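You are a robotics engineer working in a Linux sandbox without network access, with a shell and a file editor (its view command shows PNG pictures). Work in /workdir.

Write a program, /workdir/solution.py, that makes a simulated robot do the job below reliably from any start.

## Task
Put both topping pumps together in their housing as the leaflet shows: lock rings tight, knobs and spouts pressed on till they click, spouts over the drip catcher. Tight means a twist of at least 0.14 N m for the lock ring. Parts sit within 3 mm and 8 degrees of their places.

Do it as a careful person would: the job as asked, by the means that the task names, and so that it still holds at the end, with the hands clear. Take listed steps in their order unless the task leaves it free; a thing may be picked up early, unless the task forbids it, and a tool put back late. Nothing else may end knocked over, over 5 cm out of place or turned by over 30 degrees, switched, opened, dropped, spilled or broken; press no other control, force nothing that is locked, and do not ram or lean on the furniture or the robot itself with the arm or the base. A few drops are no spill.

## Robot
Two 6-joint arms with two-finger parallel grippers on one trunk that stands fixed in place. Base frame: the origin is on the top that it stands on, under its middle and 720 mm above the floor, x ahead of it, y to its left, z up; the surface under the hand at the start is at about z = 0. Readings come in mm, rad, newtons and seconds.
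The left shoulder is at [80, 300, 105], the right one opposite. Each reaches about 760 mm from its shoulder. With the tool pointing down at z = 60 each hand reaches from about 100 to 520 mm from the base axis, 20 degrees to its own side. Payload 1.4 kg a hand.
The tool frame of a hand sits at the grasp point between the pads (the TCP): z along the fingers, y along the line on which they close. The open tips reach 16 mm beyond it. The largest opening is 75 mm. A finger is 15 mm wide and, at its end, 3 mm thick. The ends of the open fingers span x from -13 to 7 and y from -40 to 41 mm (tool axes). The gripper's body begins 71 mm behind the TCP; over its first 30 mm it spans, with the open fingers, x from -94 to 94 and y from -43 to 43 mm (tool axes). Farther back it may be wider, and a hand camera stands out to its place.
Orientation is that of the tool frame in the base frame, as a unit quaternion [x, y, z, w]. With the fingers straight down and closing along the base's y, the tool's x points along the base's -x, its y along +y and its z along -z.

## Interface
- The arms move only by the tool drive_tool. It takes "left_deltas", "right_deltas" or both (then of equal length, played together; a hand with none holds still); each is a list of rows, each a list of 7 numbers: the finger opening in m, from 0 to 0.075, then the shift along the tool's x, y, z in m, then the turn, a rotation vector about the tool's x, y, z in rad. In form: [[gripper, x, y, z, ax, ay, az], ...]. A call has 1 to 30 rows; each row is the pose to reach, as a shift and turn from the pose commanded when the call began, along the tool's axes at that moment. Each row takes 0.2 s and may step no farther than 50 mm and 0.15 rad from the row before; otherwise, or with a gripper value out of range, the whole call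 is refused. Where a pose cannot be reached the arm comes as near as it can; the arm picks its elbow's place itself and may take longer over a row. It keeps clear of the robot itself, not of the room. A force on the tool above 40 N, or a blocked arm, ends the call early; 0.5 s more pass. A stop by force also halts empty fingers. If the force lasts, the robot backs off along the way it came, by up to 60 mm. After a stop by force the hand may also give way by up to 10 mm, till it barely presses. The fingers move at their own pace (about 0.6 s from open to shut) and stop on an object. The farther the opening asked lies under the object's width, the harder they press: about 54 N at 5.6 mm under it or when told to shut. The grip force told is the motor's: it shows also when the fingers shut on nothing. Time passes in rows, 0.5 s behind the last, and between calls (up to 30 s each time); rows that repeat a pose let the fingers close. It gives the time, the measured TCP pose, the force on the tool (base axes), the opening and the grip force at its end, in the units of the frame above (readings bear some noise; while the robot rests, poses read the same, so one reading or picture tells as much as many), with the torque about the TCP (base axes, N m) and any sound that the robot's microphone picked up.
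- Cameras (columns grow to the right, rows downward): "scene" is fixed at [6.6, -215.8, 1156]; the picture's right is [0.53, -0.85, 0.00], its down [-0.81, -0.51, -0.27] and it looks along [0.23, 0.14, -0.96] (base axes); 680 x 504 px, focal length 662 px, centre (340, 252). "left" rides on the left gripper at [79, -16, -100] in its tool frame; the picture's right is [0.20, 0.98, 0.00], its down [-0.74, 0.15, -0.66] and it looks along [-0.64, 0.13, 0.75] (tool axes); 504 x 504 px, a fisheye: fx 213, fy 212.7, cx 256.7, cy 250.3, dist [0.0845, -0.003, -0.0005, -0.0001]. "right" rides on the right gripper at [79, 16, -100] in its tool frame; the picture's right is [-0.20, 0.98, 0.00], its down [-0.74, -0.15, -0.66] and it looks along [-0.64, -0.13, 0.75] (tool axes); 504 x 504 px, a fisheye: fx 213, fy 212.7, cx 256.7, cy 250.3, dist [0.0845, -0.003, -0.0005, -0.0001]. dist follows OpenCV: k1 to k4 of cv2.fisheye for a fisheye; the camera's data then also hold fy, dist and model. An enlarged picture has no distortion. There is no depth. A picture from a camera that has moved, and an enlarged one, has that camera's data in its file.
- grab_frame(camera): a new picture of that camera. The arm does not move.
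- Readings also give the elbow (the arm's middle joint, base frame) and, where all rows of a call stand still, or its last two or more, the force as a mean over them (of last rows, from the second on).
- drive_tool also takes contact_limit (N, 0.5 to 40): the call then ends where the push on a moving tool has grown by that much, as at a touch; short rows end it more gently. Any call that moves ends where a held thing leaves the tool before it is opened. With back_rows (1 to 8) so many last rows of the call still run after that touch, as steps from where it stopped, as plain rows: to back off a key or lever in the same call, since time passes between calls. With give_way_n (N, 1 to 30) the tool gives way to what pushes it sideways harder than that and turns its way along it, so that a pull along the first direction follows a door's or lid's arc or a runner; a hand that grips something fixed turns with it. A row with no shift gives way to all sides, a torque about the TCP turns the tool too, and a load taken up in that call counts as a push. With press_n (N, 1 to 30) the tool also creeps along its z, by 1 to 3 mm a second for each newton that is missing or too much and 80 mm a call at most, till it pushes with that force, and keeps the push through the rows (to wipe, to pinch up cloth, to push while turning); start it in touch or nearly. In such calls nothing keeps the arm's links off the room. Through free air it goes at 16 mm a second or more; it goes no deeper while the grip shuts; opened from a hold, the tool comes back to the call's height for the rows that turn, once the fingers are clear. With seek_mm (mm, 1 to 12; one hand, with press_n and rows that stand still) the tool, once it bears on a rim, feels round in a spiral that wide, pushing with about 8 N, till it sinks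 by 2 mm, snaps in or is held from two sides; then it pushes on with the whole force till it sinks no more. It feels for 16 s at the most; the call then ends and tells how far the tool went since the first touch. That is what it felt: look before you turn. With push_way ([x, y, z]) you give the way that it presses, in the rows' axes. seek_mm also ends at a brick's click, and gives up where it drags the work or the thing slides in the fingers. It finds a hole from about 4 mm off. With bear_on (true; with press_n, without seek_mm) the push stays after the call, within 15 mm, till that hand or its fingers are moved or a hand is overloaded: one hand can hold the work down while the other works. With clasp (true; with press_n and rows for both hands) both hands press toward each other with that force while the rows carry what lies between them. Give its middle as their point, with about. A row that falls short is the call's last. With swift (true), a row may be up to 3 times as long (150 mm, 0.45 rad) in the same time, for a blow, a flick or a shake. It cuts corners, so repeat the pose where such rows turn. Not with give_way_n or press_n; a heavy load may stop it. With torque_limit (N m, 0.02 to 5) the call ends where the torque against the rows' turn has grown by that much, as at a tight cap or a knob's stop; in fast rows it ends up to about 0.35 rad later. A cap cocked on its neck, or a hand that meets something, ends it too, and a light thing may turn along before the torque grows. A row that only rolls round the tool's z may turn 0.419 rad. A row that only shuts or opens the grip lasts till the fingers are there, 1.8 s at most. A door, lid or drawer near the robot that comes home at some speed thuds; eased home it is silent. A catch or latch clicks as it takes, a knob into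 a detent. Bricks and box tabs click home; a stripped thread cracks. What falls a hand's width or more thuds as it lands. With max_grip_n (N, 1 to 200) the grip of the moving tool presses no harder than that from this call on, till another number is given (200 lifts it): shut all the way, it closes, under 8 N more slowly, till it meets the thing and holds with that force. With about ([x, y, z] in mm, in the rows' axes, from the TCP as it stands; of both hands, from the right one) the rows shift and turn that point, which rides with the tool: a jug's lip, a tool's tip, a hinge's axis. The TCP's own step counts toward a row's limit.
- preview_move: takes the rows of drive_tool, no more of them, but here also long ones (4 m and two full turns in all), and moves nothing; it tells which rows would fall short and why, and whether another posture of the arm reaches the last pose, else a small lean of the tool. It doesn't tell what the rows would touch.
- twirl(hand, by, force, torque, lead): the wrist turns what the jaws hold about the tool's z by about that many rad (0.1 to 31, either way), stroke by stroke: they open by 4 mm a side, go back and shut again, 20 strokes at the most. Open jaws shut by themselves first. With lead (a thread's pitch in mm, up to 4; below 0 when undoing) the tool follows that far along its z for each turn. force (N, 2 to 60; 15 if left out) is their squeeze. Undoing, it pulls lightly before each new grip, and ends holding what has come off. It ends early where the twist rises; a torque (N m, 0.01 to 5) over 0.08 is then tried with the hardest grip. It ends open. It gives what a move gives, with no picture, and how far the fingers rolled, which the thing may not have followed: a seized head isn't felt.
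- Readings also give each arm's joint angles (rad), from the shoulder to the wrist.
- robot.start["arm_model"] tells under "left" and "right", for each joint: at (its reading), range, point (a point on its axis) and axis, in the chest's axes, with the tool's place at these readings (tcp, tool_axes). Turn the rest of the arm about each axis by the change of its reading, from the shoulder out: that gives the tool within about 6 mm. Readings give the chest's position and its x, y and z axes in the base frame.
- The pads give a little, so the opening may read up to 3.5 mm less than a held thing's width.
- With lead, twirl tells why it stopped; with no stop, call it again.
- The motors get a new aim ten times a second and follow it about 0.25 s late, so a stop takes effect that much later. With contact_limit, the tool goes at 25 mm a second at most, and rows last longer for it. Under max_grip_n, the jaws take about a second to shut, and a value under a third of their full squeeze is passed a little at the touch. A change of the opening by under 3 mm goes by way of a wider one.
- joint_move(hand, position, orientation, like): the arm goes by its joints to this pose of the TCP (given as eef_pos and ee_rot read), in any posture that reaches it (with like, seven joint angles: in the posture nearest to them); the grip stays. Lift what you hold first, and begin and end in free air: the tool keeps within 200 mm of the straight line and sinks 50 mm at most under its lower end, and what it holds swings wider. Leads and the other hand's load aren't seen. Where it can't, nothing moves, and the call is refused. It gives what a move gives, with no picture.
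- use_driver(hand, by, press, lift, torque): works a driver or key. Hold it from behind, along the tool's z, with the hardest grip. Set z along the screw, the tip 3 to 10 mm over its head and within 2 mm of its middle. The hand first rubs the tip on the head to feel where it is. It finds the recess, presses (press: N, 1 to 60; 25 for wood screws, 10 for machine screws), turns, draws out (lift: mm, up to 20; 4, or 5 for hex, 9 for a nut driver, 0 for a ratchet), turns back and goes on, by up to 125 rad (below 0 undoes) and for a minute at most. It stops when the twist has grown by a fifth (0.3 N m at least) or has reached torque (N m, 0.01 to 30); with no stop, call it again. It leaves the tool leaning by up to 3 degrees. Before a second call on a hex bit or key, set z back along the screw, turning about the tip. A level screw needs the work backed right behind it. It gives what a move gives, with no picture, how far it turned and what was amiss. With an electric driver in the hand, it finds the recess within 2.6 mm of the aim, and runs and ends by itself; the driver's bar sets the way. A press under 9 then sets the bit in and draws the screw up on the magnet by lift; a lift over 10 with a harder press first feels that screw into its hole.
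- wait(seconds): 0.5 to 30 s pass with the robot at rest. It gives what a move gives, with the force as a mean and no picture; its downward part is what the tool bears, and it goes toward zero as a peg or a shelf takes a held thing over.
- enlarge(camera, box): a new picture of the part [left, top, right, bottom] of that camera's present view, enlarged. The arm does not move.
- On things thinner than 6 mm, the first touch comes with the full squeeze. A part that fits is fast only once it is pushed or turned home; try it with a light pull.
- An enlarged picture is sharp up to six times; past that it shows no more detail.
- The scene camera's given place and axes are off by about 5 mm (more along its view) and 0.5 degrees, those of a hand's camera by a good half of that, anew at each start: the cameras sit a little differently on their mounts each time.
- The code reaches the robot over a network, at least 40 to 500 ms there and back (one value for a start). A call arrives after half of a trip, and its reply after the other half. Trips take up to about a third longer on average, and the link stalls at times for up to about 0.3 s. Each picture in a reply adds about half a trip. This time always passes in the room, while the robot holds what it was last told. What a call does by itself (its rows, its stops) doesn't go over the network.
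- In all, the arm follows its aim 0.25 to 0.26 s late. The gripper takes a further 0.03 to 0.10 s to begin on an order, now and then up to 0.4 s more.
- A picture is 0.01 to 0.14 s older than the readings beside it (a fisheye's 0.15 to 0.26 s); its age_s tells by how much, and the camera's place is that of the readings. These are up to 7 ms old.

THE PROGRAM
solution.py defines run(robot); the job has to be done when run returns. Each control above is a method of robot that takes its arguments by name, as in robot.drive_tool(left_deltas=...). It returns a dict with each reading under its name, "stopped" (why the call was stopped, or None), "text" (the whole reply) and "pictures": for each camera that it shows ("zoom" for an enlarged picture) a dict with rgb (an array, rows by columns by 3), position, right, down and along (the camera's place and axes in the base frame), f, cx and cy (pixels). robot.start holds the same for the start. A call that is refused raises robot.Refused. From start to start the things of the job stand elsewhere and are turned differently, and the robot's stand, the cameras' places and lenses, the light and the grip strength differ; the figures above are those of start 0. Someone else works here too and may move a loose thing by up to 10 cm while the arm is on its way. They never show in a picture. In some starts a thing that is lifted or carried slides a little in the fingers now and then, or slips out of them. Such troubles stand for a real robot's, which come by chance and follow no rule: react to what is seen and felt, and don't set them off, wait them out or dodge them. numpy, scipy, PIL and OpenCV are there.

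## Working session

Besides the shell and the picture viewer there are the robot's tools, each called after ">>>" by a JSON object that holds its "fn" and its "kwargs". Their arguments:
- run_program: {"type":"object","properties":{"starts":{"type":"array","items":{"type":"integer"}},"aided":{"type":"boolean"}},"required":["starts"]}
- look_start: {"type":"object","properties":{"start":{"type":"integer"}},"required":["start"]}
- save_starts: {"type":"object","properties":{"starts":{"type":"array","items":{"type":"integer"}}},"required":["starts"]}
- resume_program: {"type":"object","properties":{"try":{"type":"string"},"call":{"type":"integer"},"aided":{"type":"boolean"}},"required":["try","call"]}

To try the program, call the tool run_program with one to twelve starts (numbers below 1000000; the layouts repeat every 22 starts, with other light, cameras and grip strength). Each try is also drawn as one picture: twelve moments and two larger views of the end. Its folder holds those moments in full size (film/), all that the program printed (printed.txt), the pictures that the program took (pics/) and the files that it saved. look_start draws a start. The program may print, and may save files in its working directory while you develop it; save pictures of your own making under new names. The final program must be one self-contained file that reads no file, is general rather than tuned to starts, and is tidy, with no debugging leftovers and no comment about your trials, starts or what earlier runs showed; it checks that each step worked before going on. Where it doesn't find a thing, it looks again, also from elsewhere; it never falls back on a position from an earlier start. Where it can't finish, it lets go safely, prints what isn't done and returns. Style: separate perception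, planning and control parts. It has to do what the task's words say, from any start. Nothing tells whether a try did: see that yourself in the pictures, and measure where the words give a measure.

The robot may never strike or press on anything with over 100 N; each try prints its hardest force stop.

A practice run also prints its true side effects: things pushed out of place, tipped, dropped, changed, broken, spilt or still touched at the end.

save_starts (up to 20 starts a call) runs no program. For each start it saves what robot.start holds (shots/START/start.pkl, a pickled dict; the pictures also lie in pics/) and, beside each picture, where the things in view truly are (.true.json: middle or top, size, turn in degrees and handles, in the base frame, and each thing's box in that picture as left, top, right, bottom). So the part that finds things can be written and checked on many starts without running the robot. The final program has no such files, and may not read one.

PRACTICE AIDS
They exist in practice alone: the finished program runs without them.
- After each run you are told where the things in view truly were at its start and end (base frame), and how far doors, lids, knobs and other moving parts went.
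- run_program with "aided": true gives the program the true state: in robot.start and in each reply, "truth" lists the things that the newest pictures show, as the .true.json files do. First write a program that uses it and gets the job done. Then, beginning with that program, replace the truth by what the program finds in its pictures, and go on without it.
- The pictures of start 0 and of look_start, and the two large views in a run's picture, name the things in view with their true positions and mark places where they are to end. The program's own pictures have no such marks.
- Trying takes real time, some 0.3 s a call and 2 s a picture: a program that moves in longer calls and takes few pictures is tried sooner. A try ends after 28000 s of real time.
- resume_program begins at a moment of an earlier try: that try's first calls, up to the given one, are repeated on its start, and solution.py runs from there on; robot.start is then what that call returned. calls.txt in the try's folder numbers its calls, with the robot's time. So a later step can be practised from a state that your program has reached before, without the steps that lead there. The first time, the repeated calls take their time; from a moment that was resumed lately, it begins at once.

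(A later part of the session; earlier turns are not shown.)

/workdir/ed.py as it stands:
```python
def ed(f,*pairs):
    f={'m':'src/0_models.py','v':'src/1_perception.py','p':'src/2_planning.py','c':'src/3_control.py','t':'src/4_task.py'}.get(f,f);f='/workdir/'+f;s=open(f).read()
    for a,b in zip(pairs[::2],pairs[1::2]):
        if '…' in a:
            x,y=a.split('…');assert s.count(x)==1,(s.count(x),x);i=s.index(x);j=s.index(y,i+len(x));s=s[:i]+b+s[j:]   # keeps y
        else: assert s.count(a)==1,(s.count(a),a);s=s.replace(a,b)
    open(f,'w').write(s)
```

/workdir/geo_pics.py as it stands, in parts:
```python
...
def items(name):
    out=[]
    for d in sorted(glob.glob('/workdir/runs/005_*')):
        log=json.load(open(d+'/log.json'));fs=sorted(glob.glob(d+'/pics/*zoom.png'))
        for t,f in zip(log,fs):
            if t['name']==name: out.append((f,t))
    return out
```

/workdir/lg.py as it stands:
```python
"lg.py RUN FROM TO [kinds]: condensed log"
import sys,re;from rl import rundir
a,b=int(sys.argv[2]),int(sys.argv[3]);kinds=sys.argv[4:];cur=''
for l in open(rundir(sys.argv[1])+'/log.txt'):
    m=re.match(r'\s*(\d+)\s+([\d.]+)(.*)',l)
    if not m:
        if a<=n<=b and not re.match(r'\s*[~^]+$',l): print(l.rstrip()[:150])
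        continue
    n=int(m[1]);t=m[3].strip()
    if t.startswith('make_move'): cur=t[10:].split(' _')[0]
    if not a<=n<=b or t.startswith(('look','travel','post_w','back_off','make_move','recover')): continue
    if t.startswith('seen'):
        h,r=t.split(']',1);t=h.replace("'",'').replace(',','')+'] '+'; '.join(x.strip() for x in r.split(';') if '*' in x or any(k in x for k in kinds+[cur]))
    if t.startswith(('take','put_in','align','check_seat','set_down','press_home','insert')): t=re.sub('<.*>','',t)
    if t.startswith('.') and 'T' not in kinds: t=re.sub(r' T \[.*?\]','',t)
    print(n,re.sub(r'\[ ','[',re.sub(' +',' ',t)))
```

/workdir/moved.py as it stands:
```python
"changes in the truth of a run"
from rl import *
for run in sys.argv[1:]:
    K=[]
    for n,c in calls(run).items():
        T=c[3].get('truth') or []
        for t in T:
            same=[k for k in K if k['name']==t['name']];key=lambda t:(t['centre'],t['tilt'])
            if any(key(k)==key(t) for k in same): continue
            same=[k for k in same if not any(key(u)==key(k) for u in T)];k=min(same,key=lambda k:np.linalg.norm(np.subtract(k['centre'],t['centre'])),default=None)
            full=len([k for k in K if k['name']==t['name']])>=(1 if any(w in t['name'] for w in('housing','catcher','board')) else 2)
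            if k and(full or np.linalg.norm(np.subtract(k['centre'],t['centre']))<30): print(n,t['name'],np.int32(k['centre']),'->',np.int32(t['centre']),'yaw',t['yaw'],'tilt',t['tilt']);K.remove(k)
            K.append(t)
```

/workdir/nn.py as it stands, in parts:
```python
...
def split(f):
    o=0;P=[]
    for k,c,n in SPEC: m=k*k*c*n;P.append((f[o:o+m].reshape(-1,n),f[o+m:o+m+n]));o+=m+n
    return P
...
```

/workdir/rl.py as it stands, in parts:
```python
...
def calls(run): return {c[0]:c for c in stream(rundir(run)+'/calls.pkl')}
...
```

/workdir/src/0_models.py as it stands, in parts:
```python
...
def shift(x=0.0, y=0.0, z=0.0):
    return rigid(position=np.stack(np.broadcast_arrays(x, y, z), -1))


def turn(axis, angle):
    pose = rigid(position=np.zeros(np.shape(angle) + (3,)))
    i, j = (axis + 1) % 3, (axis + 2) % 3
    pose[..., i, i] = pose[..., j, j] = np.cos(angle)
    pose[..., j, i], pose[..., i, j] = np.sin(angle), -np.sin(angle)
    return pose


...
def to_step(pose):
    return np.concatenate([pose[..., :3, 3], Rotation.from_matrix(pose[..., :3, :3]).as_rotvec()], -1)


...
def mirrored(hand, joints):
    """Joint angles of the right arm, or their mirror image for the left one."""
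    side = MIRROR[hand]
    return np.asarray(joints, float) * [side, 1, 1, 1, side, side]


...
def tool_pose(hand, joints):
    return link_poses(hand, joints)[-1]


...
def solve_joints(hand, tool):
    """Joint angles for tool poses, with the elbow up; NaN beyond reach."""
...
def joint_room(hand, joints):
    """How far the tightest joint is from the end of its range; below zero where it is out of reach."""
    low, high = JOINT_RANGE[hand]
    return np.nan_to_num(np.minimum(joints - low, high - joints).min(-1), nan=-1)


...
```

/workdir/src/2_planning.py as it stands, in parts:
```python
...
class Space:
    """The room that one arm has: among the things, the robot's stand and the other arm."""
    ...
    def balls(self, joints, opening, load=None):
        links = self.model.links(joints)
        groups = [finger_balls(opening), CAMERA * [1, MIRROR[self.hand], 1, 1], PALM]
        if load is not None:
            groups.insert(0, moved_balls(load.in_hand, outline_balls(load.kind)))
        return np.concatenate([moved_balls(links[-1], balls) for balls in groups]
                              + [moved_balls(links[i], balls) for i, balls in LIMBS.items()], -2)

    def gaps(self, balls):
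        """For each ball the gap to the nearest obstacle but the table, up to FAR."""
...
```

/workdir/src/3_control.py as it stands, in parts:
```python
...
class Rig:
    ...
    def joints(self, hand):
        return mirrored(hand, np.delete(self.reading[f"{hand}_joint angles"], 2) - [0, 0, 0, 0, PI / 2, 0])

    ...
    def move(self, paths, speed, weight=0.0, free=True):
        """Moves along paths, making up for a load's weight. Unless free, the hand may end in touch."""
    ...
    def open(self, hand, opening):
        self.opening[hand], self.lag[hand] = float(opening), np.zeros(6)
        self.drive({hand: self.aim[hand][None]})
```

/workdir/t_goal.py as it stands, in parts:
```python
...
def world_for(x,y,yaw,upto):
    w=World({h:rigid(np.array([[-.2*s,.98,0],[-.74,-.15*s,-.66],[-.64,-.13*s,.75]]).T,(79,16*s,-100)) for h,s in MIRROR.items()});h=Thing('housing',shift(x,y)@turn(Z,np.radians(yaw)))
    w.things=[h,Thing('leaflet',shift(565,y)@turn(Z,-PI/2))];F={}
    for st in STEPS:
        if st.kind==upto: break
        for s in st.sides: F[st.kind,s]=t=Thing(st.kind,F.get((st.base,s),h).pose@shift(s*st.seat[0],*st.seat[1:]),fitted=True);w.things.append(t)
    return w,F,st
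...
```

```bash
cd /workdir; python3 lg.py 014:10 299 480 | cut -c1-190; cat runs/014_start10/printed.txt | tail -5
```

```text
299 plan <plunger left from [219. 470. 42.] to [368. 131. 103.] w10.0 g[0. 0. 70.] gz[0.3 0. -0.9] tilt 20/20> 0.8s
299 take 
300 . l 27 [207.3 460.3 123.2] F [-0.4 -0.3 0.2] w 36.4
301 seen [l14] 
302 . l 6 [226.2 466.5 72.5] F [-0.1 1.9 0. ] w 36.4
303 seen [l14] 
304 . l 1 {'max_grip_n': 35} [225.4 466.1 70.8] F [0.2 0.2 0.1] w 8.7
305 . l 5 [224.7 463.9 114.1] F [0.1 -0.1 -1. ] w 8.7
305 put_in plunger -1
306 . l 17 [372.5 128.2 222.6] F [-1. 0.4 -0.2] w 8.7
306 insert 45.0 -1.5
306 align 45.0
309 seen [s24 r26 l26] *plunger [0.5 1.7 0.2] 1/1
310 . l 3 [371.1 127.4 215.2] F [1.6 -0.3 0. ] w 8.7
313 seen [s24 r25 l31] *plunger [0.3 1.1 0.6] 0/1
314 . l 7 [370.3 126.6 196.8] F [0.7 -0.3 0.4] w 8.7
315 . l 5 [370.6 126.9 174. ] F [1.2 -0.3 2.4] w 8.7
315 let_go plunger
316 . l 2 [370.5 127. 174.2] F [1. -0.2 -0.1] w 8.7
317 . l 1 [369.6 126.8 174.2] F [-1. 0.4 -0.9] w 36.9
318 . l 6 [354.4 136.1 224.9] F [0.7 -0.9 -0.4] w 36.9
318 check_seat plunger 
321 seen [s23 r20 l32] 
321 plan <plunger right from [478. -57. 42.] to [368. 25. 103.] w10.0 g[0. 0. 70.] gz[-0.6 0. -0.8] tilt 38/38> 0.3s
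322 . l 10 [291.8 58. 254. ] F [0.9 -1.1 0.9] w 36.9
322 take 
323 . r 22 [482.5 -90.4 117.9] F [-0.2 0.7 0.3] w 36.8
324 seen [r32] 
327 seen [s7 l10 r32] 
328 . r 6 [480.1 -57.8 75.2] F [0.9 1. 0.3] w 36.8
329 seen [r21] 
330 . r 3 [480.1 -57.9 74. ] F [0.8 0. -0.4] w 36.8
331 seen [r21] 
332 . r 3 [479.9 -57.9 73.6] F [-0.8 -1. -0.5] w 36.8
333 seen [r19] 
334 . r 1 {'max_grip_n': 35} [479.8 -58.3 71.7] F [-0.1 0. 0.1] w 8.9
335 . r 5 [479.7 -59.6 112.2] F [-0.6 -0.2 -1.2] w 8.9
335 put_in plunger 1
336 . r 10 [372.4 23.3 223.9] F [1. -0.1 0.6] w 8.8
336 insert 45.0 -1.5
336 align 45.0
339 seen [s11 l12 r38] *plunger [0.2 -1.7 1.6] 0/1
340 . r 3 [369.7 23.8 220.9] F [-4.5 -2.2 -3.2] w 8.8
343 seen [s11 l12 r38] *plunger [0.5 -0.7 0.3] 1/1
344 . r 7 [370.2 24.2 200.1] F [1.1 0.1 -0.7] w 8.8
345 . r 5 [370.2 24.8 177.7] F [1.8 0. 2. ] w 8.8
345 let_go plunger
346 . r 2 [371.5 23.1 178.1] F [-2.5 -0.9 -1.8] w 8.8
347 . r 1 [371.9 24.4 177.7] F [-1.9 -0.8 -0.8] w 37.1
348 . r 6 [383. -8.7 220.6] F [-4.9 -0.7 -3.1] w 37.1
348 check_seat plunger 
351 seen [s16 l14 r39] 
351 plan <ring left from [141. 101. 10.] to [368. 131. 131.] w46.0 g[-3.4 0. 18.4] gz[0.3 0. -0.9] tilt 20/20> 0.5s
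352 . r 6 [483.9 -14.6 164.2] F [-0.6 -1.2 0.3] w 37.1
352 take 
353 . l 10 [122.8 101.7 73.4] F [1.1 -1.2 -0.1] w 72.8
354 seen [l19] spring [0.8 -0.1 11.3] 0/0; spring [1. 2. 11.] 0/0
355 . l 6 [138.2 95.7 22.3] F [0.2 -0.5 0.8] w 72.8
356 seen [l10] spring [0.8 -0.1 11.3] 0/0; spring [1. 2. 11.] 0/0
357 . l 1 {'max_grip_n': 35} [137.5 96.7 20.9] F [0.1 0. -0. ] w 45.2
358 . l 5 [137.3 98.9 64. ] F [-0.2 -0.5 -1.8] w 45.2
358 put_in ring -1
359 . l 12 [367.6 129.7 215. ] F [-0.8 0.2 -0.5] w 45.2
359 insert 26 -19
359 align 26
362 seen [s21 r21 l30] spring [0.5 -0.1 11.3] 0/0; spring [0.8 2.1 11. ] 0/0; *ring [-0.3 3. 0.3] 0/0; ring [-2.1 2. 0.7] 0/0
363 . l 7 [369. 128.7 191.9] F [1.5 -1. 0.5] w 45.2
364 . l 5 [368.1 128.7 167.3] F [-0.1 -0.5 0.2] w 45.2
364 insert 16 0
364 align 16
367 seen [s22 r14 l19] spring [0.5 -0. 11.3] 0/0; spring [0.8 2.1 11. ] 0/0; *ring [-0.8 2.1 0.3] 0/1; ring [-2.2 2. 0.7] 0/0
368 . l 6 [368.4 128.1 157. ] F [1.6 -0.1 3.9] w 45.2
369 . l 3 [368.3 128.2 165.3] F [-2.1 1.5 -2.2] w 45.2
369 align 16
372 seen [s21 r13 l20] spring [0.7 -0.1 11.3] 0/0; spring [-0. 2.1 11. ] 0/0; *ring [0.4 1.6 -0.2] 0/1
373 . l 6 [368.7 127.8 157.3] F [1. -1. 4.4] w 45.2
374 . l 4 [368.8 128.1 166. ] F [-1.6 1.3 -0.9] w 45.2
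374 align 16
377 seen [s22 r13 l22] spring [0.7 -0.2 11.3] 0/0; spring [0. 2. 11.] 0/0; *ring [-0. 2.4 -0.2] 0/1
378 . l 6 [368.9 127.8 157.2] F [1.5 -0.4 3.2] w 45.2
379 . l 3 [368.7 127.8 166.7] F [0.2 -0.2 -1.1] w 45.2
379 align 16
382 seen [s22 r13 l19] spring [0.7 -0.2 11.3] 0/0; spring [0. 2. 11.] 0/0; *ring [0.4 1.1 -0.3] 0/2
383 . l 6 [367.9 129.2 153.1] F [1.7 -0.3 3.9] w 45.0
383 let_go ring
384 . l 2 [367.3 128.7 152.9] F [1.8 -1. 1.8] w 45.0
385 . l 1 [367.4 128.8 152.9] F [1.1 -0.2 0.6] w 72.9
386 . l 6 [350.9 138.6 201.2] F [0.1 -1. -0.5] w 72.9
386 check_seat ring 
389 seen [s23 r21 l31] spring [0.6 -0.1 11.3] 0/0; spring [0.9 2.1 11. ] 0/0; ring [2. 0.8 -7.5] 0/0; ring [-2.1 2.1 0.7] 0/0
389 plan <ring left from [146. 430. 10.] to [368. 25. 132.] w46.0 g[6.5 0. 20.3] gz[-0.5 0. -0.9] tilt 30/29> 0.1s
390 . r 11 [326.8 -128.5 132.8] F [0.6 -0.5 0.9] w 37.1
390 take 
391 . l 30 [119.1 437.6 72.3] F [1.1 -0.1 0.1] w 72.9
392 seen [l14] spring [0.6 -0.1 11.3] 0/0; spring [0.9 2.1 11. ] 0/0; ring [2. 0.8 -7.4] 0/0; ring [-2.1 2.1 0.7] 0/0
393 . l 6 [121.5 436.1 65.6] F [-0.5 -0.8 2. ] w 72.9 left hand out of reach, approached as far as the arm can: row 2 (row 2: the arm would meet the robot's body; short by 14.0 mm and 0.0 ra
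394 . l 9 [83.1 443.9 134. ] F [1.3 -1.4 0.1] w 72.9 left hand out of reach, approached as far as the arm can: row 7 (row 7: joint 4 at its end (1 is at the shoulder); short by 17.0 mm and 0
397 seen [s13 r12 l17] spring [0.6 -0.1 11.3] 0/0; spring [0.8 2.1 11. ] 0/0; ring [2. 0.8 -7.4] 0/0; ring [-2.2 2.8 0. ] 0/0
397 SETBACK the fingers didn't get round the ring
397 plan <ring left from [146. 431. 9.] to [368. 25. 132.] w46.0 g[-6.5 0. 20.3] gz[0.5 0. -0.9] tilt 30/30> 0.1s
397 take 
398 . l 29 [116.9 434.8 76.5] F [-0.6 -0.9 0.3] w 72.9
399 seen [l10] spring [0.6 -0.1 11.3] 0/0; spring [0.9 2.1 11. ] 0/0; ring [2. 0.8 -7.4] 0/0; ring [-2.1 2.4 0.2] 0/0
400 . l 6 [145.4 428.9 24.5] F [-1.4 0. 0.2] w 72.9
401 seen [l6] spring [0.6 -0.1 11.3] 0/0; spring [0.9 2.1 11. ] 0/0; ring [2. 0.8 -7.3] 0/0; ring [-2.1 2.4 0.3] 0/0
402 . l 3 [145.1 429.1 24.1] F [0.3 0.2 0.1] w 72.9
403 seen [l6] spring [0.6 -0.1 11.3] 0/0; spring [0.9 2.1 11. ] 0/0; ring [1.9 0.8 -7.1] 0/0; ring [-2.1 2.4 0.4] 0/0
404 . l 3 [145.3 428.8 24. ] F [-0.7 1.3 0.3] w 72.9
405 seen [l6] spring [0.6 -0.1 11.3] 0/0; spring [0.9 2.1 11. ] 0/0; ring [1.9 0.8 -7. ] 0/0; ring [-2. 2.4 0.4] 0/0
406 . l 1 {'max_grip_n': 35} [145.3 428.3 23.3] F [0.1 0.3 0.4] w 45.2
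407 . l 5 [144.1 426.9 69.6] F [-0.3 -1.1 -2.1] w 45.2
407 put_in ring 1
408 . l 23 [361.8 19.6 218.5] F [-0.9 0.7 -1. ] w 45.2
408 insert 26 -19
408 align 26
411 seen [s16 r10 l19] spring [0.5 0.2 11.3] 0/0; spring [0.6 2.4 11. ] 0/0; ring [1.7 1.8 -6.5] 0/0; *ring [0.5 3.1 0.6] 1/1
412 . l 3 [365.2 21.9 217.1] F [-1.1 0.3 -0.5] w 45.2
415 seen [s17 r11 l17] spring [0.5 0.2 11.3] 0/0; spring [0.6 2.4 11. ] 0/0; ring [1.9 2.4 -6.1] 0/0; *ring [-0.2 2.3 0.4] 1/1
416 . l 7 [366. 24.2 196.5] F [1.5 -1.6 1. ] w 45.2
417 . l 5 [365. 24. 171.8] F [0.3 -1.1 -0.2] w 45.2
417 insert 16 0
417 align 16
420 seen [s15 r17 l16] spring [0.5 -0. 11.3] 0/0; spring [0.7 2.1 11. ] 0/0; ring [2. 2.2 -6.1] 0/0; *ring [-0.1 1.8 -0.5] 1/1
421 . l 7 [365.6 24.8 161.9] F [0.5 -0.3 3.5] w 45.2
422 . l 4 [365.4 24.3 170.9] F [-1.1 0.8 -0.7] w 45.2
422 align 16
425 seen [s16 r16 l16] spring [0.5 -0.1 11.3] 0/0; spring [0.7 2.1 11. ] 0/0; ring [2. 2.1 -6.1] 0/0; *ring [-0.8 1.9 -0.9] 0/0
426 . l 6 [365.7 24.4 162.1] F [-1.3 1.2 1.3] w 45.2
427 . l 3 [365.5 24.3 170.2] F [-1.6 0.9 -0.6] w 45.2
427 align 16
430 seen [s16 r19 l18] spring [0.5 -0.1 11.3] 0/0; spring [0.8 2.1 11. ] 0/0; ring [2. 2.1 -6.1] 0/0; *ring [-0.3 1.5 -1.8] 1/0
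431 . l 6 [367.8 23.2 163.1] F [0.8 -1.1 2.4] w 45.2
432 . l 3 [366.9 24.1 171.5] F [-0.7 -0.6 -0.2] w 45.2
432 align 16
435 seen [s16 r15 l19] spring [0.7 -0.3 11.3] 0/0; spring [0.9 1.9 11. ] 0/0; ring [2.4 1.8 -5.7] 0/0; *ring [0. 1.1 -4.7] 1/0
436 . l 3 [366.3 23.9 175.4] F [-0.2 0.2 -0.6] w 45.2
439 seen [s16 r19 l18] spring [0.7 -0.2 11.3] 0/0; spring [0.9 1.9 11. ] 0/0; ring [2.4 1.8 -5.7] 0/0; *ring [-0.4 0.9 -4.6] 1/0
440 . l 6 [364.8 25. 158.8] F [0.6 -0.7 0.7] w 45.2
440 let_go ring
441 . l 2 [363.7 24.5 157.2] F [-1.1 1. -1.5] w 45.2
442 . l 1 [363.5 24.2 157.2] F [0.4 -0.2 -0.6] w 73.1
443 . l 6 [338.2 37.6 202.1] F [0.3 0. -0.5] w 73.1
443 check_seat ring 
446 seen [s16 r14 l22] spring [1.6 -0.1 11.3] 0/0; spring [0.8 2.1 11. ] 0/0; ring [2.3 2. -5.7] 0/0; ring [2.1 0.9 -7.3] 0/0
446 tighten ring 0
447 . r 5 [263.4 -92.7 242.1] F [-0.2 -0.4 0.1] w 37.1
448 . l 7 [356.6 136.6 199. ] F [-3.1 0.4 -3.2] w 57.7
449 seen [l30] spring [1.6 -0.1 11.3] 0/0; spring [0.8 2.1 11. ] 0/0; ring [2.3 0.8 -5.5] 0/0; ring [1.8 -0.3 -6.5] 0/0
450 . l 6 [370.9 126.3 147.9] F [-2.3 2.3 -1.5] w 57.7
451 . l 15 [372.8 126. 144.4] F [-0.9 0.8 -1.6] w 57.7
452 . l 1 {'max_grip_n': 10} [371.5 126.6 143.7] F [-0.8 0.6 -0.1] w 45.4
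453 . l 30 {'torque_limit': 0.25} [371.1 128.8 142.1] F [-1.9 -0.1 0.6] w 45.4
454 . l 8 {'torque_limit': 0.25} [371.9 129.2 142.4] F [-2.4 0.6 -0.1] w 45.4
455 . l 2 [372.1 128.9 142.8] F [-4.5 2. 0.5] w 45.4
456 . l 1 [372.5 128.7 142.3] F [0.6 -0.2 0.4] w 58.1
457 . l 27 [373.8 127.4 144.4] F [-4.1 2.1 -2.4] w 58.1
458 . l 1 {'max_grip_n': 10} [372.8 127.7 143.8] F [-0.6 0.2 0.2] w 45.3
459 . l 30 {'torque_limit': 0.25} [371.6 127.8 142.5] F [-3.5 1.8 0.8] w 45.3
460 . l 8 {'torque_limit': 0.25} [371.9 128.7 142.5] F [-2.1 0.3 0.1] w 45.3
461 . l 2 [371.6 128.1 142.5] F [-2.9 0.3 0. ] w 45.3
462 . l 1 [372. 127.9 142.1] F [0.6 -0.2 0.3] w 58.3
463 . l 27 [373. 125.8 145.4] F [0.8 -0.2 0.1] w 58.3
464 . l 1 {'max_grip_n': 10} [372.3 126.5 144.6] F [0.2 -0.3 0.6] w 45.2
465 . l 30 {'torque_limit': 0.25} [371.4 128.5 142.9] F [-4.1 1.5 0.1] w 45.2
466 . l 8 {'torque_limit': 0.25} [372.3 129.6 142.4] F [-0.6 -0.4 1.6] w 45.2
467 . l 2 [372.2 129.2 142.7] F [-1.7 0.1 0.4] w 45.2
468 . l 1 [372.5 129.5 142.5] F [0.3 -0.8 0.5] w 58.4
469 . l 27 [372.8 126.6 144.4] F [0.4 0.6 -0.4] w 58.4
470 . l 1 {'max_grip_n': 10} [372.3 127.1 144. ] F [-0.9 0.2 0.2] w 45.3
471 . l 30 {'torque_limit': 0.25} [371.7 128.4 142.7] F [-2.1 0.2 0.6] w 45.3
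472 . l 8 {'torque_limit': 0.25} [371.4 128.8 142.4] F [-0.4 -0.4 1.4] w 45.3
473 . l 2 [371.3 128.1 142.8] F [1.3 0.2 0.1] w 45.3
474 . l 1 [372.2 129.7 142.4] F [0.3 -0.1 -0. ] w 58.3
475 . l 27 [373.5 127.1 144.3] F [-1.8 0.7 -1.9] w 58.3
476 . l 1 {'max_grip_n': 10} [372.7 127.8 143.6] F [-0.5 -0.1 0. ] w 45.6
477 . l 30 {'torque_limit': 0.25} [371.9 127.2 143.5] F [-0.3 0.4 -0.9] w 45.8 stopped in row 3 (left hand): the torque grew by the amount asked; the commanded pose is now the measured one s
478 . l 2 [372. 127.2 143.4] F [-0.3 0.3 -0.2] w 45.8
479 . l 1 [372.1 127.3 143.4] F [0.6 -0.2 0.3] w 58.0
480 . l 14 [371.1 127.5 144. ] F [0.4 -0.2 0.4] w 58.0
red knob: the fingers didn't get round the red knob
red knob: the fingers didn't get round the red knob
red knob: the fingers didn't get round the red knob
sol.Setback: the red knob couldn't be put in its place
fitted 13 missing []
```

```bash
cd /workdir && python3 - <<'EOF'
from ed import ed
ed('lg.py',"any(k in x for k in kinds+[cur])","any(x.strip().startswith(k) for k in kinds+[cur])")
ed('moved.py',"key=lambda t:(t['centre'],t['tilt'])","key=lambda t:(t['centre'],t['tilt'],t['yaw']//4*('lock' in t['name']))","for run in sys.argv[1:]:","for run in sys.argv[1:2]:",
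"<30): print(","<30):\n                if len(sys.argv)<3 or int(sys.argv[2])<=n<=int(sys.argv[3]) and any(w in t['name'] for w in sys.argv[4:] or ['']): print(",",t['tilt']);K.remove(k)",",t['tilt'])\n                K.remove(k)")
EOF
grep -E "^ *39[34] .*out of" runs/014_start10/log.txt | cut -c90-; python3 moved.py 014:10 366 520 lock; python3 lg.py 014:10 451 530 T| grep torque_limit | cut -c1-130
```

```text
  left hand out of reach, approached as far as the arm can: row 2 (row 2: the arm would meet the robot's body; short by 14.0 mm and 0.0 rad)
 left hand out of reach, approached as far as the arm can: row 7 (row 7: joint 4 at its end (1 is at the shoulder); short by 17.0 mm and 0.0 rad)
368 lock ring [371 127 157] -> [371 127 148] yaw 48.0 tilt 1
369 lock ring [371 127 148] -> [371 127 155] yaw 48.0 tilt 1
373 lock ring [371 127 155] -> [372 126 148] yaw 48.0 tilt 1
374 lock ring [372 126 148] -> [371 126 156] yaw 48.0 tilt 1
377 lock ring [371 126 156] -> [372 126 156] yaw 48.0 tilt 1
378 lock ring [372 126 156] -> [372 127 148] yaw 48.0 tilt 2
379 lock ring [372 127 148] -> [372 127 157] yaw 48.0 tilt 2
383 lock ring [372 127 157] -> [371 127 143] yaw 47.0 tilt 0
384 lock ring [371 127 143] -> [370 127 143] yaw 47.0 tilt 0
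385 lock ring [370 127 143] -> [370 128 143] yaw 47.0 tilt 0
406 lock ring [152 426   9] -> [152 425   9] yaw 153.0 tilt 0
407 lock ring [152 425   9] -> [150 423  55] yaw 153.0 tilt 0
408 lock ring [150 423  55] -> [366  15 205] yaw 134.0 tilt 1
412 lock ring [366  15 205] -> [370  18 203] yaw 134.0 tilt 1
416 lock ring [370  18 203] -> [371  20 182] yaw 135.0 tilt 1
417 lock ring [371  20 182] -> [370  21 157] yaw 135.0 tilt 1
421 lock ring [370  21 157] -> [371  21 148] yaw 134.0 tilt 1
422 lock ring [371  21 148] -> [371  21 157] yaw 134.0 tilt 0
426 lock ring [371  21 157] -> [371  21 148] yaw 134.0 tilt 1
427 lock ring [371  21 148] -> [371  21 156] yaw 134.0 tilt 0
431 lock ring [371  21 156] -> [373  19 149] yaw 134.0 tilt 1
432 lock ring [373  19 149] -> [372  21 157] yaw 134.0 tilt 0
436 lock ring [372  21 157] -> [372  21 161] yaw 134.0 tilt 0
440 lock ring [372  21 161] -> [370  22 144] yaw 135.0 tilt 0
441 lock ring [370  22 144] -> [370  22 143] yaw 135.0 tilt 0
452 lock ring [370 128 143] -> [371 127 143] yaw 47.0 tilt 0
453 lock ring [371 127 143] -> [371 128 142] yaw -100.0 tilt 0
454 lock ring [371 128 142] -> [372 128 142] yaw -133.0 tilt 1
456 lock ring [372 128 142] -> [372 128 142] yaw -133.0 tilt 0
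458 lock ring [372 128 142] -> [372 127 142] yaw -134.0 tilt 0
459 lock ring [372 127 142] -> [372 127 140] yaw 80.0 tilt 0
460 lock ring [372 127 140] -> [372 127 140] yaw 46.0 tilt 1
462 lock ring [372 127 140] -> [372 127 140] yaw 47.0 tilt 0
465 lock ring [372 127 140] -> [372 127 139] yaw -101.0 tilt 0
466 lock ring [372 127 139] -> [372 127 139] yaw -133.0 tilt 0
471 lock ring [372 127 139] -> [372 127 137] yaw 79.0 tilt 0
472 lock ring [372 127 137] -> [372 127 137] yaw 48.0 tilt 0
477 lock ring [372 127 137] -> [371 127 137] yaw 46.0 tilt 0
491 lock ring [370  22 143] -> [370  22 142] yaw 7.0 tilt 0
495 lock ring [370  22 142] -> [370  22 142] yaw 8.0 tilt 0
496 lock ring [370  22 142] -> [371  22 141] yaw -119.0 tilt 0
501 lock ring [371  22 141] -> [371  22 140] yaw 116.0 tilt 0
506 lock ring [371  22 140] -> [371  22 139] yaw -10.0 tilt 0
511 lock ring [371  22 139] -> [372  22 138] yaw -137.0 tilt 0
516 lock ring [372  22 138] -> [372  23 137] yaw 133.0 tilt 0
453 . l 30 {'torque_limit': 0.25} [371.1 128.8 142.1] F [-1.9 -0.1 0.6] T [-0.02, -0.2, 0.03] w 45.4
454 . l 8 {'torque_limit': 0.25} [371.9 129.2 142.4] F [-2.4 0.6 -0.1] T [-0.09, -0.23, 0.05] w 45.4
459 . l 30 {'torque_limit': 0.25} [371.6 127.8 142.5] F [-3.5 1.8 0.8] T [-0.03, -0.26, 0.05] w 45.3
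460 . l 8 {'torque_limit': 0.25} [371.9 128.7 142.5] F [-2.1 0.3 0.1] T [-0.07, -0.2, 0.04] w 45.3
465 . l 30 {'torque_limit': 0.25} [371.4 128.5 142.9] F [-4.1 1.5 0.1] T [-0.01, -0.23, 0.09] w 45.2
466 . l 8 {'torque_limit': 0.25} [372.3 129.6 142.4] F [-0.6 -0.4 1.6] T [-0.08, -0.26, 0.05] w 45.2
471 . l 30 {'torque_limit': 0.25} [371.7 128.4 142.7] F [-2.1 0.2 0.6] T [0.0, -0.21, 0.08] w 45.3
472 . l 8 {'torque_limit': 0.25} [371.4 128.8 142.4] F [-0.4 -0.4 1.4] T [0.0, -0.03, 0.2] w 45.3
477 . l 30 {'torque_limit': 0.25} [371.9 127.2 143.5] F [-0.3 0.4 -0.9] T [0.01, 0.02, 0.03] w 45.8 stopped in row 3 (left hand): 
491 . l 28 {'torque_limit': 0.25} [370.4 24.4 145. ] F [-0.3 0.6 0.7] T [0.02, -0.06, 0.02] w 46.0
496 . l 28 {'torque_limit': 0.25} [370.4 23.6 145.8] F [-1.1 2.5 1.5] T [-0.06, -0.24, 0.02] w 45.1
501 . l 28 {'torque_limit': 0.25} [370.9 23.9 144.6] F [-2. 0.7 1.5] T [0.04, -0.01, 0.03] w 45.9
506 . l 28 {'torque_limit': 0.25} [371.5 24.1 145.5] F [-1.7 0.8 0.5] T [0.02, -0.23, 0.0] w 46.7
511 . l 28 {'torque_limit': 0.25} [371.6 24.5 144. ] F [0.3 0. 1.9] T [0.01, -0.16, 0.05] w 46.6
516 . l 28 {'torque_limit': 0.25} [371.3 23.5 143.2] F [-1. -1.1 0.7] T [0.02, -0.1, 0.3] w 46.1
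521 . l 28 {'torque_limit': 0.25} [371.5 22.7 145.5] F [0.4 0.6 -0.2] T [-0.03, 0.01, -0.04] w 46.4 stopped in row 3 (left hand): 
```

```bash
cd /workdir && python3 lg.py 014:10 520 590 | grep -A100 "plan <brown" | cut -c1-330; python3 moved.py 014:10 530 600 knob plunger; python3 -c "
from rl import *
C=calls('014:10')
for n in (393,394): print(C[n][3]['text'][:900].split('truth')[0], [k for k in C[n][3]])"
```

```text
528 plan <brown knob left from [153. 288. 13.] to [112. 56. 0.] w36.0 g[3.8 0. 28.3] gz[-0.3 0. -0.9] tilt 20/20> 0.8s
529 . r 16 [172.1 -113.5 129.3] F [1. -0.7 0.8] w 37.1
529 take 
530 . l 19 [176.4 297. 78.6] F [-1.5 -1.6 2.2] w 63.3
531 seen [l11] brown knob [-1.9 2.8 -0.4] 0/0
534 seen [s7 r8 l12] brown knob [-1.7 2.6 -0.3] 0/0
535 . l 6 [160.6 287.9 28.7] F [-1. 1.4 0.4] w 63.3
536 seen [l6] brown knob [-1.7 2.5 -0.3] 0/0
537 . l 3 [161.3 286.9 28.2] F [-0.1 -0.1 0.7] w 63.3
538 seen [l6] brown knob [-1.7 2.5 -0.3] 0/0
539 . l 1 {'max_grip_n': 50} [161.3 286.5 28.3] F [1.1 0.8 -0. ] w 33.9
540 . l 5 [160. 286.4 72.1] F [0.4 0.8 -0.2] w 33.9
540 set_down 
541 . l 11 [117.1 54.1 80.6] F [0.7 -0.8 0.3] w 33.9
541 insert 45.0 -1.5
541 align 45.0
544 seen [s0 r4 l10] *brown knob [-1.8 1. 1.5] 1/0
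545 . l 3 [119.6 55.3 75.9] F [0.5 0.2 -0.2] w 33.9
548 seen [s0 r3 l11] *brown knob [-2.1 -0.3 1.7] 1/0
549 . l 7 [120.5 55.9 54.1] F [2.2 -1.3 -0.6] w 33.9
550 . l 5 [120.4 55.6 31.4] F [-0.3 0.5 3.1] w 33.9
550 let_go brown knob
551 . l 2 [120.5 56. 31.7] F [0.7 0.1 -0.2] w 33.9
552 . l 1 [120.6 55.4 31.7] F [-0.6 0. 0.1] w 61.9
553 . l 6 [135.2 67.6 83.4] F [-1.3 -0.7 -1.2] w 61.9
556 seen [s1 r4 l13] 
556 plan <brown knob left from [115. 58. 13.] to [368. 131. 175.] w36.0 g[-2. 0. 21.5] gz[0.5 0. -0.9] tilt 30/30> 0.2s
557 . r 12 [479. -14.3 228.5] F [-2.7 0.2 -1.2] w 37.1
557 take 
558 . l 19 [98.5 75.9 71.6] F [0.5 -0.8 1.3] w 63.3
559 seen [l12] 
562 seen [s2 r33 l13] 
563 . l 6 [114.8 52.2 25.3] F [-1. -0.7 1.1] w 63.3
564 seen [l3] 
565 . l 3 [115.2 53.3 24. ] F [0.2 -0.1 -0.3] w 63.3
566 seen [l4] 
567 . l 3 [115. 53.2 23.9] F [0.4 0. -0.7] w 63.3
568 seen [l4] 
569 . l 1 {'max_grip_n': 50} [114.4 53.1 23.9] F [0.2 -0.1 0.1] w 34.2
570 . l 5 [115.6 54.2 67.1] F [-0.7 0.6 -1. ] w 34.2
570 put_in brown knob -1
571 . l 12 [369.8 125.4 218.2] F [-3.5 1.1 -2.8] w 34.2
571 press_home 
571 align 20.0
574 seen [s24 r20 l24] *brown knob [3.2 1.7 -2.3] 0/0
575 . l 6 [370.9 126.9 200.5] F [0.2 -1. 0.3] w 34.2
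576 . l 6 [370.6 127. 199.6] F [0.2 -0.1 2.4] w 34.2
577 . l 6 [371. 127.4 198.1] F [0.5 -0.2 4.8] w 34.2 heard: snap
578 . l 6 [370.2 127.6 197.5] F [0.1 -0.1 8.4] w 34.2
579 . l 6 [369.5 128.1 196.7] F [-0.5 0.1 13. ] w 34.2
580 . l 6 [368.9 128.9 195.9] F [-0.3 -0.5 18.2] w 34.2
581 . l 6 [368. 129.5 192. ] F [0.3 -0.7 20.8] w 34.2
582 . l 6 [367.6 129.5 189.4] F [-1. 0.4 23.7] w 34.2
583 . l 6 [367.4 130. 188.7] F [0.6 -0.6 30.4] w 34.2
583 let_go brown knob
584 . l 12 [369.9 127.1 198.6] F [-0.8 1.1 0.8] w 34.2
585 . l 1 [369.7 127.3 194.2] F [-0.9 0.3 0.4] w 62.1
586 . l 6 [346.2 140.6 239.7] F [-1.6 -0.8 -2.1] w 62.1
586 check_seat brown knob 
589 seen [s23 r21 l31] brown knob [0.3 2. -2.5] 0/0
589 plan <red knob left from [44. -166. 15.] to [370. 25. 176.] w36.0 g[-2. 0. 21.5] gz[0.5 0. -0.9] tilt 30/30> 0.2s
590 . r 5 [495.5 -98.7 247. ] F [-6.7 0.9 -2.4] w 37.1
590 take 
539 pump knob [158 284  13] -> [158 285  13] yaw -152.0 tilt 0
540 pump knob [158 285  13] -> [156 285  57] yaw -152.0 tilt 1
541 pump knob [156 285  57] -> [114  52  62] yaw -155.0 tilt 0
545 pump knob [114  52  62] -> [116  54  57] yaw -155.0 tilt 0
549 pump knob [116  54  57] -> [119  55  36] yaw -155.0 tilt 1
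550 pump knob [119  55  36] -> [118  55  13] yaw -155.0 tilt 1
552 pump knob [118  55  13] -> [118  55  13] yaw -155.0 tilt 0
570 pump knob [118  55  13] -> [118  56  56] yaw -155.0 tilt 0
571 pump knob [118  56  56] -> [368 125 211] yaw -131.0 tilt 0
575 pump knob [368 125 211] -> [370 126 192] yaw -131.0 tilt 0
576 plunger [371 127 146] -> [370 127 146] yaw -77.0 tilt 0
576 pump knob [370 126 192] -> [370 127 192] yaw -131.0 tilt 0
577 plunger [370 127 146] -> [371 127 146] yaw -77.0 tilt 0
577 pump knob [370 127 192] -> [370 127 191] yaw -131.0 tilt 0
578 plunger [371 127 146] -> [370 127 146] yaw -77.0 tilt 0
579 plunger [370 127 146] -> [371 127 146] yaw -77.0 tilt 0
580 plunger [371 127 146] -> [370 127 146] yaw -77.0 tilt 0
580 pump knob [370 127 191] -> [370 127 191] yaw -131.0 tilt 1
581 pump knob [370 127 191] -> [370 127 191] yaw -131.0 tilt 0
582 plunger [370 127 146] -> [370 127 146] yaw -77.0 tilt 1
582 pump knob [370 127 191] -> [370 128 191] yaw -131.0 tilt 1
583 pump knob [370 128 191] -> [369 128 191] yaw -131.0 tilt 1
584 pump knob [369 128 191] -> [370 128 191] yaw -131.0 tilt 1
585 plunger [370 127 146] -> [371 127 146] yaw -77.0 tilt 0
585 pump knob [370 128 191] -> [371 127 191] yaw -131.0 tilt 0
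time_s: 568.9
left_eef_pos: [121.5, 436.1, 65.6]
left_ee_rot: [0.963, -0.084, 0.256, 0.016]
left_ft_force: [-0.5, -0.8, 2.0]
left_ft_torque: [-0.07, 0.07, -0.05]
left_width: 72.9
left_grasp_force: 0.1
left_joint angles: [-1.925, -0.251, 0.0, 2.475, 1.189, 1.122, 0.979]
left_elbow: [75.6, 258.9, 359.1]
left hand out of reach, approached as far as the arm can: row 2 (row 2: the arm would meet the robot's body; short by 14.0 mm and 0.0 rad)
right_eef_pos: [326.7, -128.6, 132.8]
right_ee_rot: [0.199, 0.796, 0.57, -0.038]
right_ft_force: [1.0, 0.6, 1.0]
right_ft_torque: [0.02, -0.02, 0.0]
right_width: 37.1
right_grasp_force: 0.0
right_joint angles: [0.021, 0.023, 0.0, 2.309, 0.321, 0.405, 0.836]
right_elbow: [83.2, -300.2, 367.7]
left joints allow a turn about the tool's z of: [0.0, -0.349]
chest position: [0.1, 0.1, 104.9]
chest axes: [[1.0, 0.0, 0.0], [0.0, 1.0, 0.0], [0.0, 0.0, 1.0]] ['stopped', 'text', 'time_s', 'left_eef_pos', 'left_ee_rot', 'left_ft_force', 'left_ft_torque', 'left_width', 'left_grasp_force', 'left_joint angles', 'left_elbow', 'left hand out of reach, approached as far as the arm can', 'right_eef_pos', 'right_ee_rot', 'right_ft_force', 'right_ft_torque', 'right_width', 'right_grasp_force', 'right_joint angles', 'right_elbow', "left joints allow a turn about the tool's z of", 'chest position', 'chest axes', 'truth', 'pictures']
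time_s: 570.9
left_eef_pos: [83.1, 443.9, 134.0]
left_ee_rot: [0.962, -0.084, 0.258, 0.015]
left_ft_force: [1.3, -1.4, 0.1]
left_ft_torque: [0.03, 0.01, 0.02]
left_width: 72.9
left_grasp_force: 0.1
left_joint angles: [-2.107, -0.211, 0.0, 2.171, 1.529, 1.173, 0.791]
left_elbow: [78.1, 269.1, 361.7]
left hand out of reach, approached as far as the arm can: row 7 (row 7: joint 4 at its end (1 is at the shoulder); short by 17.0 mm and 0.0 rad)
right_eef_pos: [326.7, -128.6, 132.8]
right_ee_rot: [0.199, 0.796, 0.57, -0.038]
right_ft_force: [0.7, -0.5, 0.9]
right_ft_torque: [0.0, 0.03, -0.03]
right_width: 37.1
right_grasp_force: 0.1
right_joint angles: [0.021, 0.023, 0.0, 2.309, 0.321, 0.405, 0.836]
right_elbow: [83.2, -300.2, 367.7]
left joints allow a turn about the tool's z of: [2.269, 0.0]
chest position: [0.1, 0.1, 104.9]
chest axes: [[1.0, 0.0, 0.0], [0.0, 1.0, 0.0], [0.0, 0.0, 1.0]] ['stopped', 'text', 'time_s', 'left_eef_pos', 'left_ee_rot', 'left_ft_force', 'left_ft_torque', 'left_width', 'left_grasp_force', 'left_joint angles', 'left_elbow', 'left hand out of reach, approached as far as the arm can', 'right_eef_pos', 'right_ee_rot', 'right_ft_force', 'right_ft_torque', 'right_width', 'right_grasp_force', 'right_joint angles', 'right_elbow', "left joints allow a turn about the tool's z of", 'chest position', 'chest axes', 'truth', 'pictures']
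```

```bash
cd /workdir && python3 lg.py 014:10 589 630 | grep -E "plan|out of|SETB" | sed 's/ hand out of reach, approached as far as the arm can//' | cut -c1-250; cat > t_guard.py <<'EOF'
from rl import *
import sol;from sol import *
from t_goal import world_for
np.set_printoptions(suppress=True,precision=1,linewidth=200)
w=world_for(300,0,0,'jar')[0];w.things=[]
for run in sys.argv[1:]:
  for n,c in calls(run).items():
    for h in HANDS:
        if h+'_deltas' in c[2]:
            r=c[3];q=mirrored(h,np.delete(r[h+'_joint angles'],2)-[0,0,0,0,PI/2,0]);s=Space(w,h);b=s.balls(q,r[h+'_width'])[:-10];g=s.gaps(b);m=r.get(h+' hand out of reach, approached as far as the arm can')
            if m or g.min()<25: print(run,n,h,g.min().round(1),g.argmin(),b[g.argmin()],m or '')
EOF
python3 t_guard.py 014:10 013:10 013:3 013:6 013:9
```

```text
589 plan <red knob left from [44. -166. 15.] to [370. 25. 176.] w36.0 g[-2. 0. 21.5] gz[0.5 0. -0.9] tilt 30/30> 0.2s
593 . l 6 [69.7 -155.6 75.8] F [0.4 0.3 0.6] w 62.1 left: row 2 (row 2: the arm would meet the robot's body; short by 14.0 mm and 0.0 rad)
594 . l 9 [115.5 -133. 160.7] F [-3.1 5.4 -2.5] w 62.1 left: row 8 (row 8: joint 4 at its end (1 is at the shoulder); short by 5.0 mm and 0.0 rad)
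596 SETBACK the fingers didn't get round the red knob
596 plan <red knob left from [45. -166. 13.] to [370. 25. 176.] w36.0 g[4.9 0. 24.3] gz[-0.6 0. -0.8] tilt 38/37> 0.2s
599 . l 7 [78. -156.2 71.9] F [0.2 0.1 1.7] w 62.1 left: row 3 (row 3: the arm would meet the robot's body; short by 9.0 mm and 0.0 rad)
602 SETBACK the fingers didn't get round the red knob
602 plan <red knob left from [44. -166. 13.] to [370. 25. 176.] w36.0 g[-5.5 0. 27.5] gz[0.5 0. -0.9] tilt 30/30> 0.2s
605 . l 7 [70.4 -156.8 76. ] F [0.5 0.5 1.1] w 62.1 left: row 3 (row 3: the arm would meet the robot's body; short by 5.0 mm and 0.0 rad)
608 SETBACK the fingers didn't get round the red knob
608 plan <red knob left from [45. -167. 13.] to [370. 25. 176.] w36.0 g[0. 0. 18.] gz[0.5 0. -0.9] tilt 30/30> 0.2s
612 . l 7 [68.2 -157.2 75.2] F [0.4 -1. 1.2] w 55.4 left: row 3 (row 3: the arm would meet the robot's body; short by 14.0 mm and 0.0 rad)
613 . l 9 [114.3 -134.6 161. ] F [-1.2 1.3 -0.6] w 55.4 left: row 8 (row 8: joint 4 at its end (1 is at the shoulder); short by 9.0 mm and 0.0 rad)
615 SETBACK the fingers didn't get round the red knob
615 plan <red knob left from [43. -166. 13.] to [370. 25. 176.] w36.0 g[6.8 0. 26.7] gz[-0.6 0. -0.8] tilt 38/37> 0.2s
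619 . l 7 [76.9 -155.3 72.7] F [1.2 0.5 0. ] w 63.3 left: row 3 (row 3: the arm would meet the robot's body; short by 7.0 mm and 0.0 rad)
623 SETBACK the fingers didn't get round the red knob
014:10 391 left 21.1 19 [ 81.2 394.2 116.4  16. ] 
014:10 393 left 20.2 19 [ 83.5 392.9 110.1  16. ] row 2 (row 2: the arm would meet the robot's body; short by 14.0 mm and 0.0 rad)
014:10 394 left 37.2 16 [ 55.8 401.8 165.7  12. ] row 7 (row 7: joint 4 at its end (1 is at the shoulder); short by 17.0 mm and 0.0 rad)
014:10 398 left 19.0 40 [ 85.4 391.4 125.   16. ] 
014:10 400 left 22.3 40 [113.5 384.9  72.5  16. ] 
014:10 402 left 22.7 40 [113.4 385.4  72.5  16. ] 
014:10 404 left 22.2 40 [113.4 384.8  72.2  16. ] 
014:10 530 left 21.3 1 [148.1 316.5  67.1   2.5] 
014:10 535 left 9.0 42 [140.  246.6 159.9  26. ] 
014:10 537 left 9.7 42 [140.5 245.7 159.7  26. ] 
014:10 539 left 9.9 42 [140.3 245.1 159.6  26. ] 
014:10 540 left 12.5 1 [140.8 294.3  60.7   2.5] 
014:10 563 left 17.2 40 [67.4 45.3 75.5 16. ] 
014:10 565 left 18.1 40 [67.9 46.2 74.3 16. ] 
014:10 567 left 17.5 40 [67.2 46.2 74.3 16. ] 
014:10 593 left 22.8 17 [  66.7 -204.2  153.7   16. ] row 2 (row 2: the arm would meet the robot's body; short by 14.0 mm and 0.0 rad)
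014:10 594 left 40.0 0 [ 118.9 -167.4  152.     2.5] row 8 (row 8: joint 4 at its end (1 is at the shoulder); short by 5.0 mm and 0.0 rad)
014:10 599 left 40.0 0 [  59.3 -129.3   58.     2.5] row 3 (row 3: the arm would meet the robot's body; short by 9.0 mm and 0.0 rad)
014:10 605 left 21.9 17 [  68.1 -205.3  154.2   16. ] row 3 (row 3: the arm would meet the robot's body; short by 5.0 mm and 0.0 rad)
014:10 612 left 24.7 17 [  65.  -202.1  153.    16. ] row 3 (row 3: the arm would meet the robot's body; short by 14.0 mm and 0.0 rad)
014:10 613 left 40.0 0 [ 115.9 -165.9  152.3    2.5] row 8 (row 8: joint 4 at its end (1 is at the shoulder); short by 9.0 mm and 0.0 rad)
014:10 619 left 40.0 0 [  57.5 -127.8   59.1    2.5] row 3 (row 3: the arm would meet the robot's body; short by 7.0 mm and 0.0 rad)
013:9 147 right 23.2 55 [ 128.3 -380.    99.5   19. ] 
013:9 149 right 23.5 55 [ 128.8 -380.    99.1   19. ] 
013:9 150 right 22.8 55 [ 129.2 -378.9  140.5   19. ] 
```

```bash
cd /workdir && cat > x_guard.py <<'EOF'
from sol import *
import pickle,time,os
def go(job,W,log):
    rig=job.rig;rng=np.random.default_rng();out=open('guard.pkl','wb');t0=time.time()
    rig.move({hand: [np.r_[rig.joints(hand)[0], 0.1, 1.1, 1.45, 0, rig.joints(hand)[5]], mirrored(hand, ASIDE)] for hand in HANDS}, 200)
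    for h in HANDS:
        home=mirrored(h,[0,0.1,1.1,1.45,0,0]);rig.move({h:[home]},200);S=Space(job.world,h);t0=time.time()
        while time.time()-t0<100:
            T=shift(*rng.uniform([-40,-500,12],[220,500,110]))@turn(Z,rng.uniform(0,7))@turn(Y,PI-rng.uniform(0,1))@turn(Z,rng.uniform(0,7))
            q=solve_joints(h,T)
            if joint_room(h,q)<.05: continue
            g=S.gaps(S.balls(q,75.)[:-2]).min()
            if not -15<g<45: continue
            top=q+rng.normal(0,.15,6)+[0,-.25,-.35,0,0,0];top=top.clip(*(JOINT_RANGE[h]+[[.06],[-.06]]))
            J=np.vstack([np.linspace(home,top,9)[1:],np.linspace(top,q,23)[1:]])
            if S.gaps(S.balls(J[:8],75.)[:,:-2]).min()<39: continue
            st=to_step(inv(tool_pose(h,rig.aim[h]))@tool_pose(h,J));w=rng.choice([30,75])
            try: r=W._r.preview_move(**{h+'_deltas':np.c_[np.full(30,w/1e3),st[:,:3]/1e3,st[:,3:]].tolist()})
            except W.Refused as e: log(e);continue
            pickle.dump((h,J,w,r['text']),out);out.flush()
        rig.move({h:[mirrored(h,ASIDE)]},200)
EOF
echo '{"until":"survey","extra":"x_guard"}' > cfg.json
```

```text
(no output)
```

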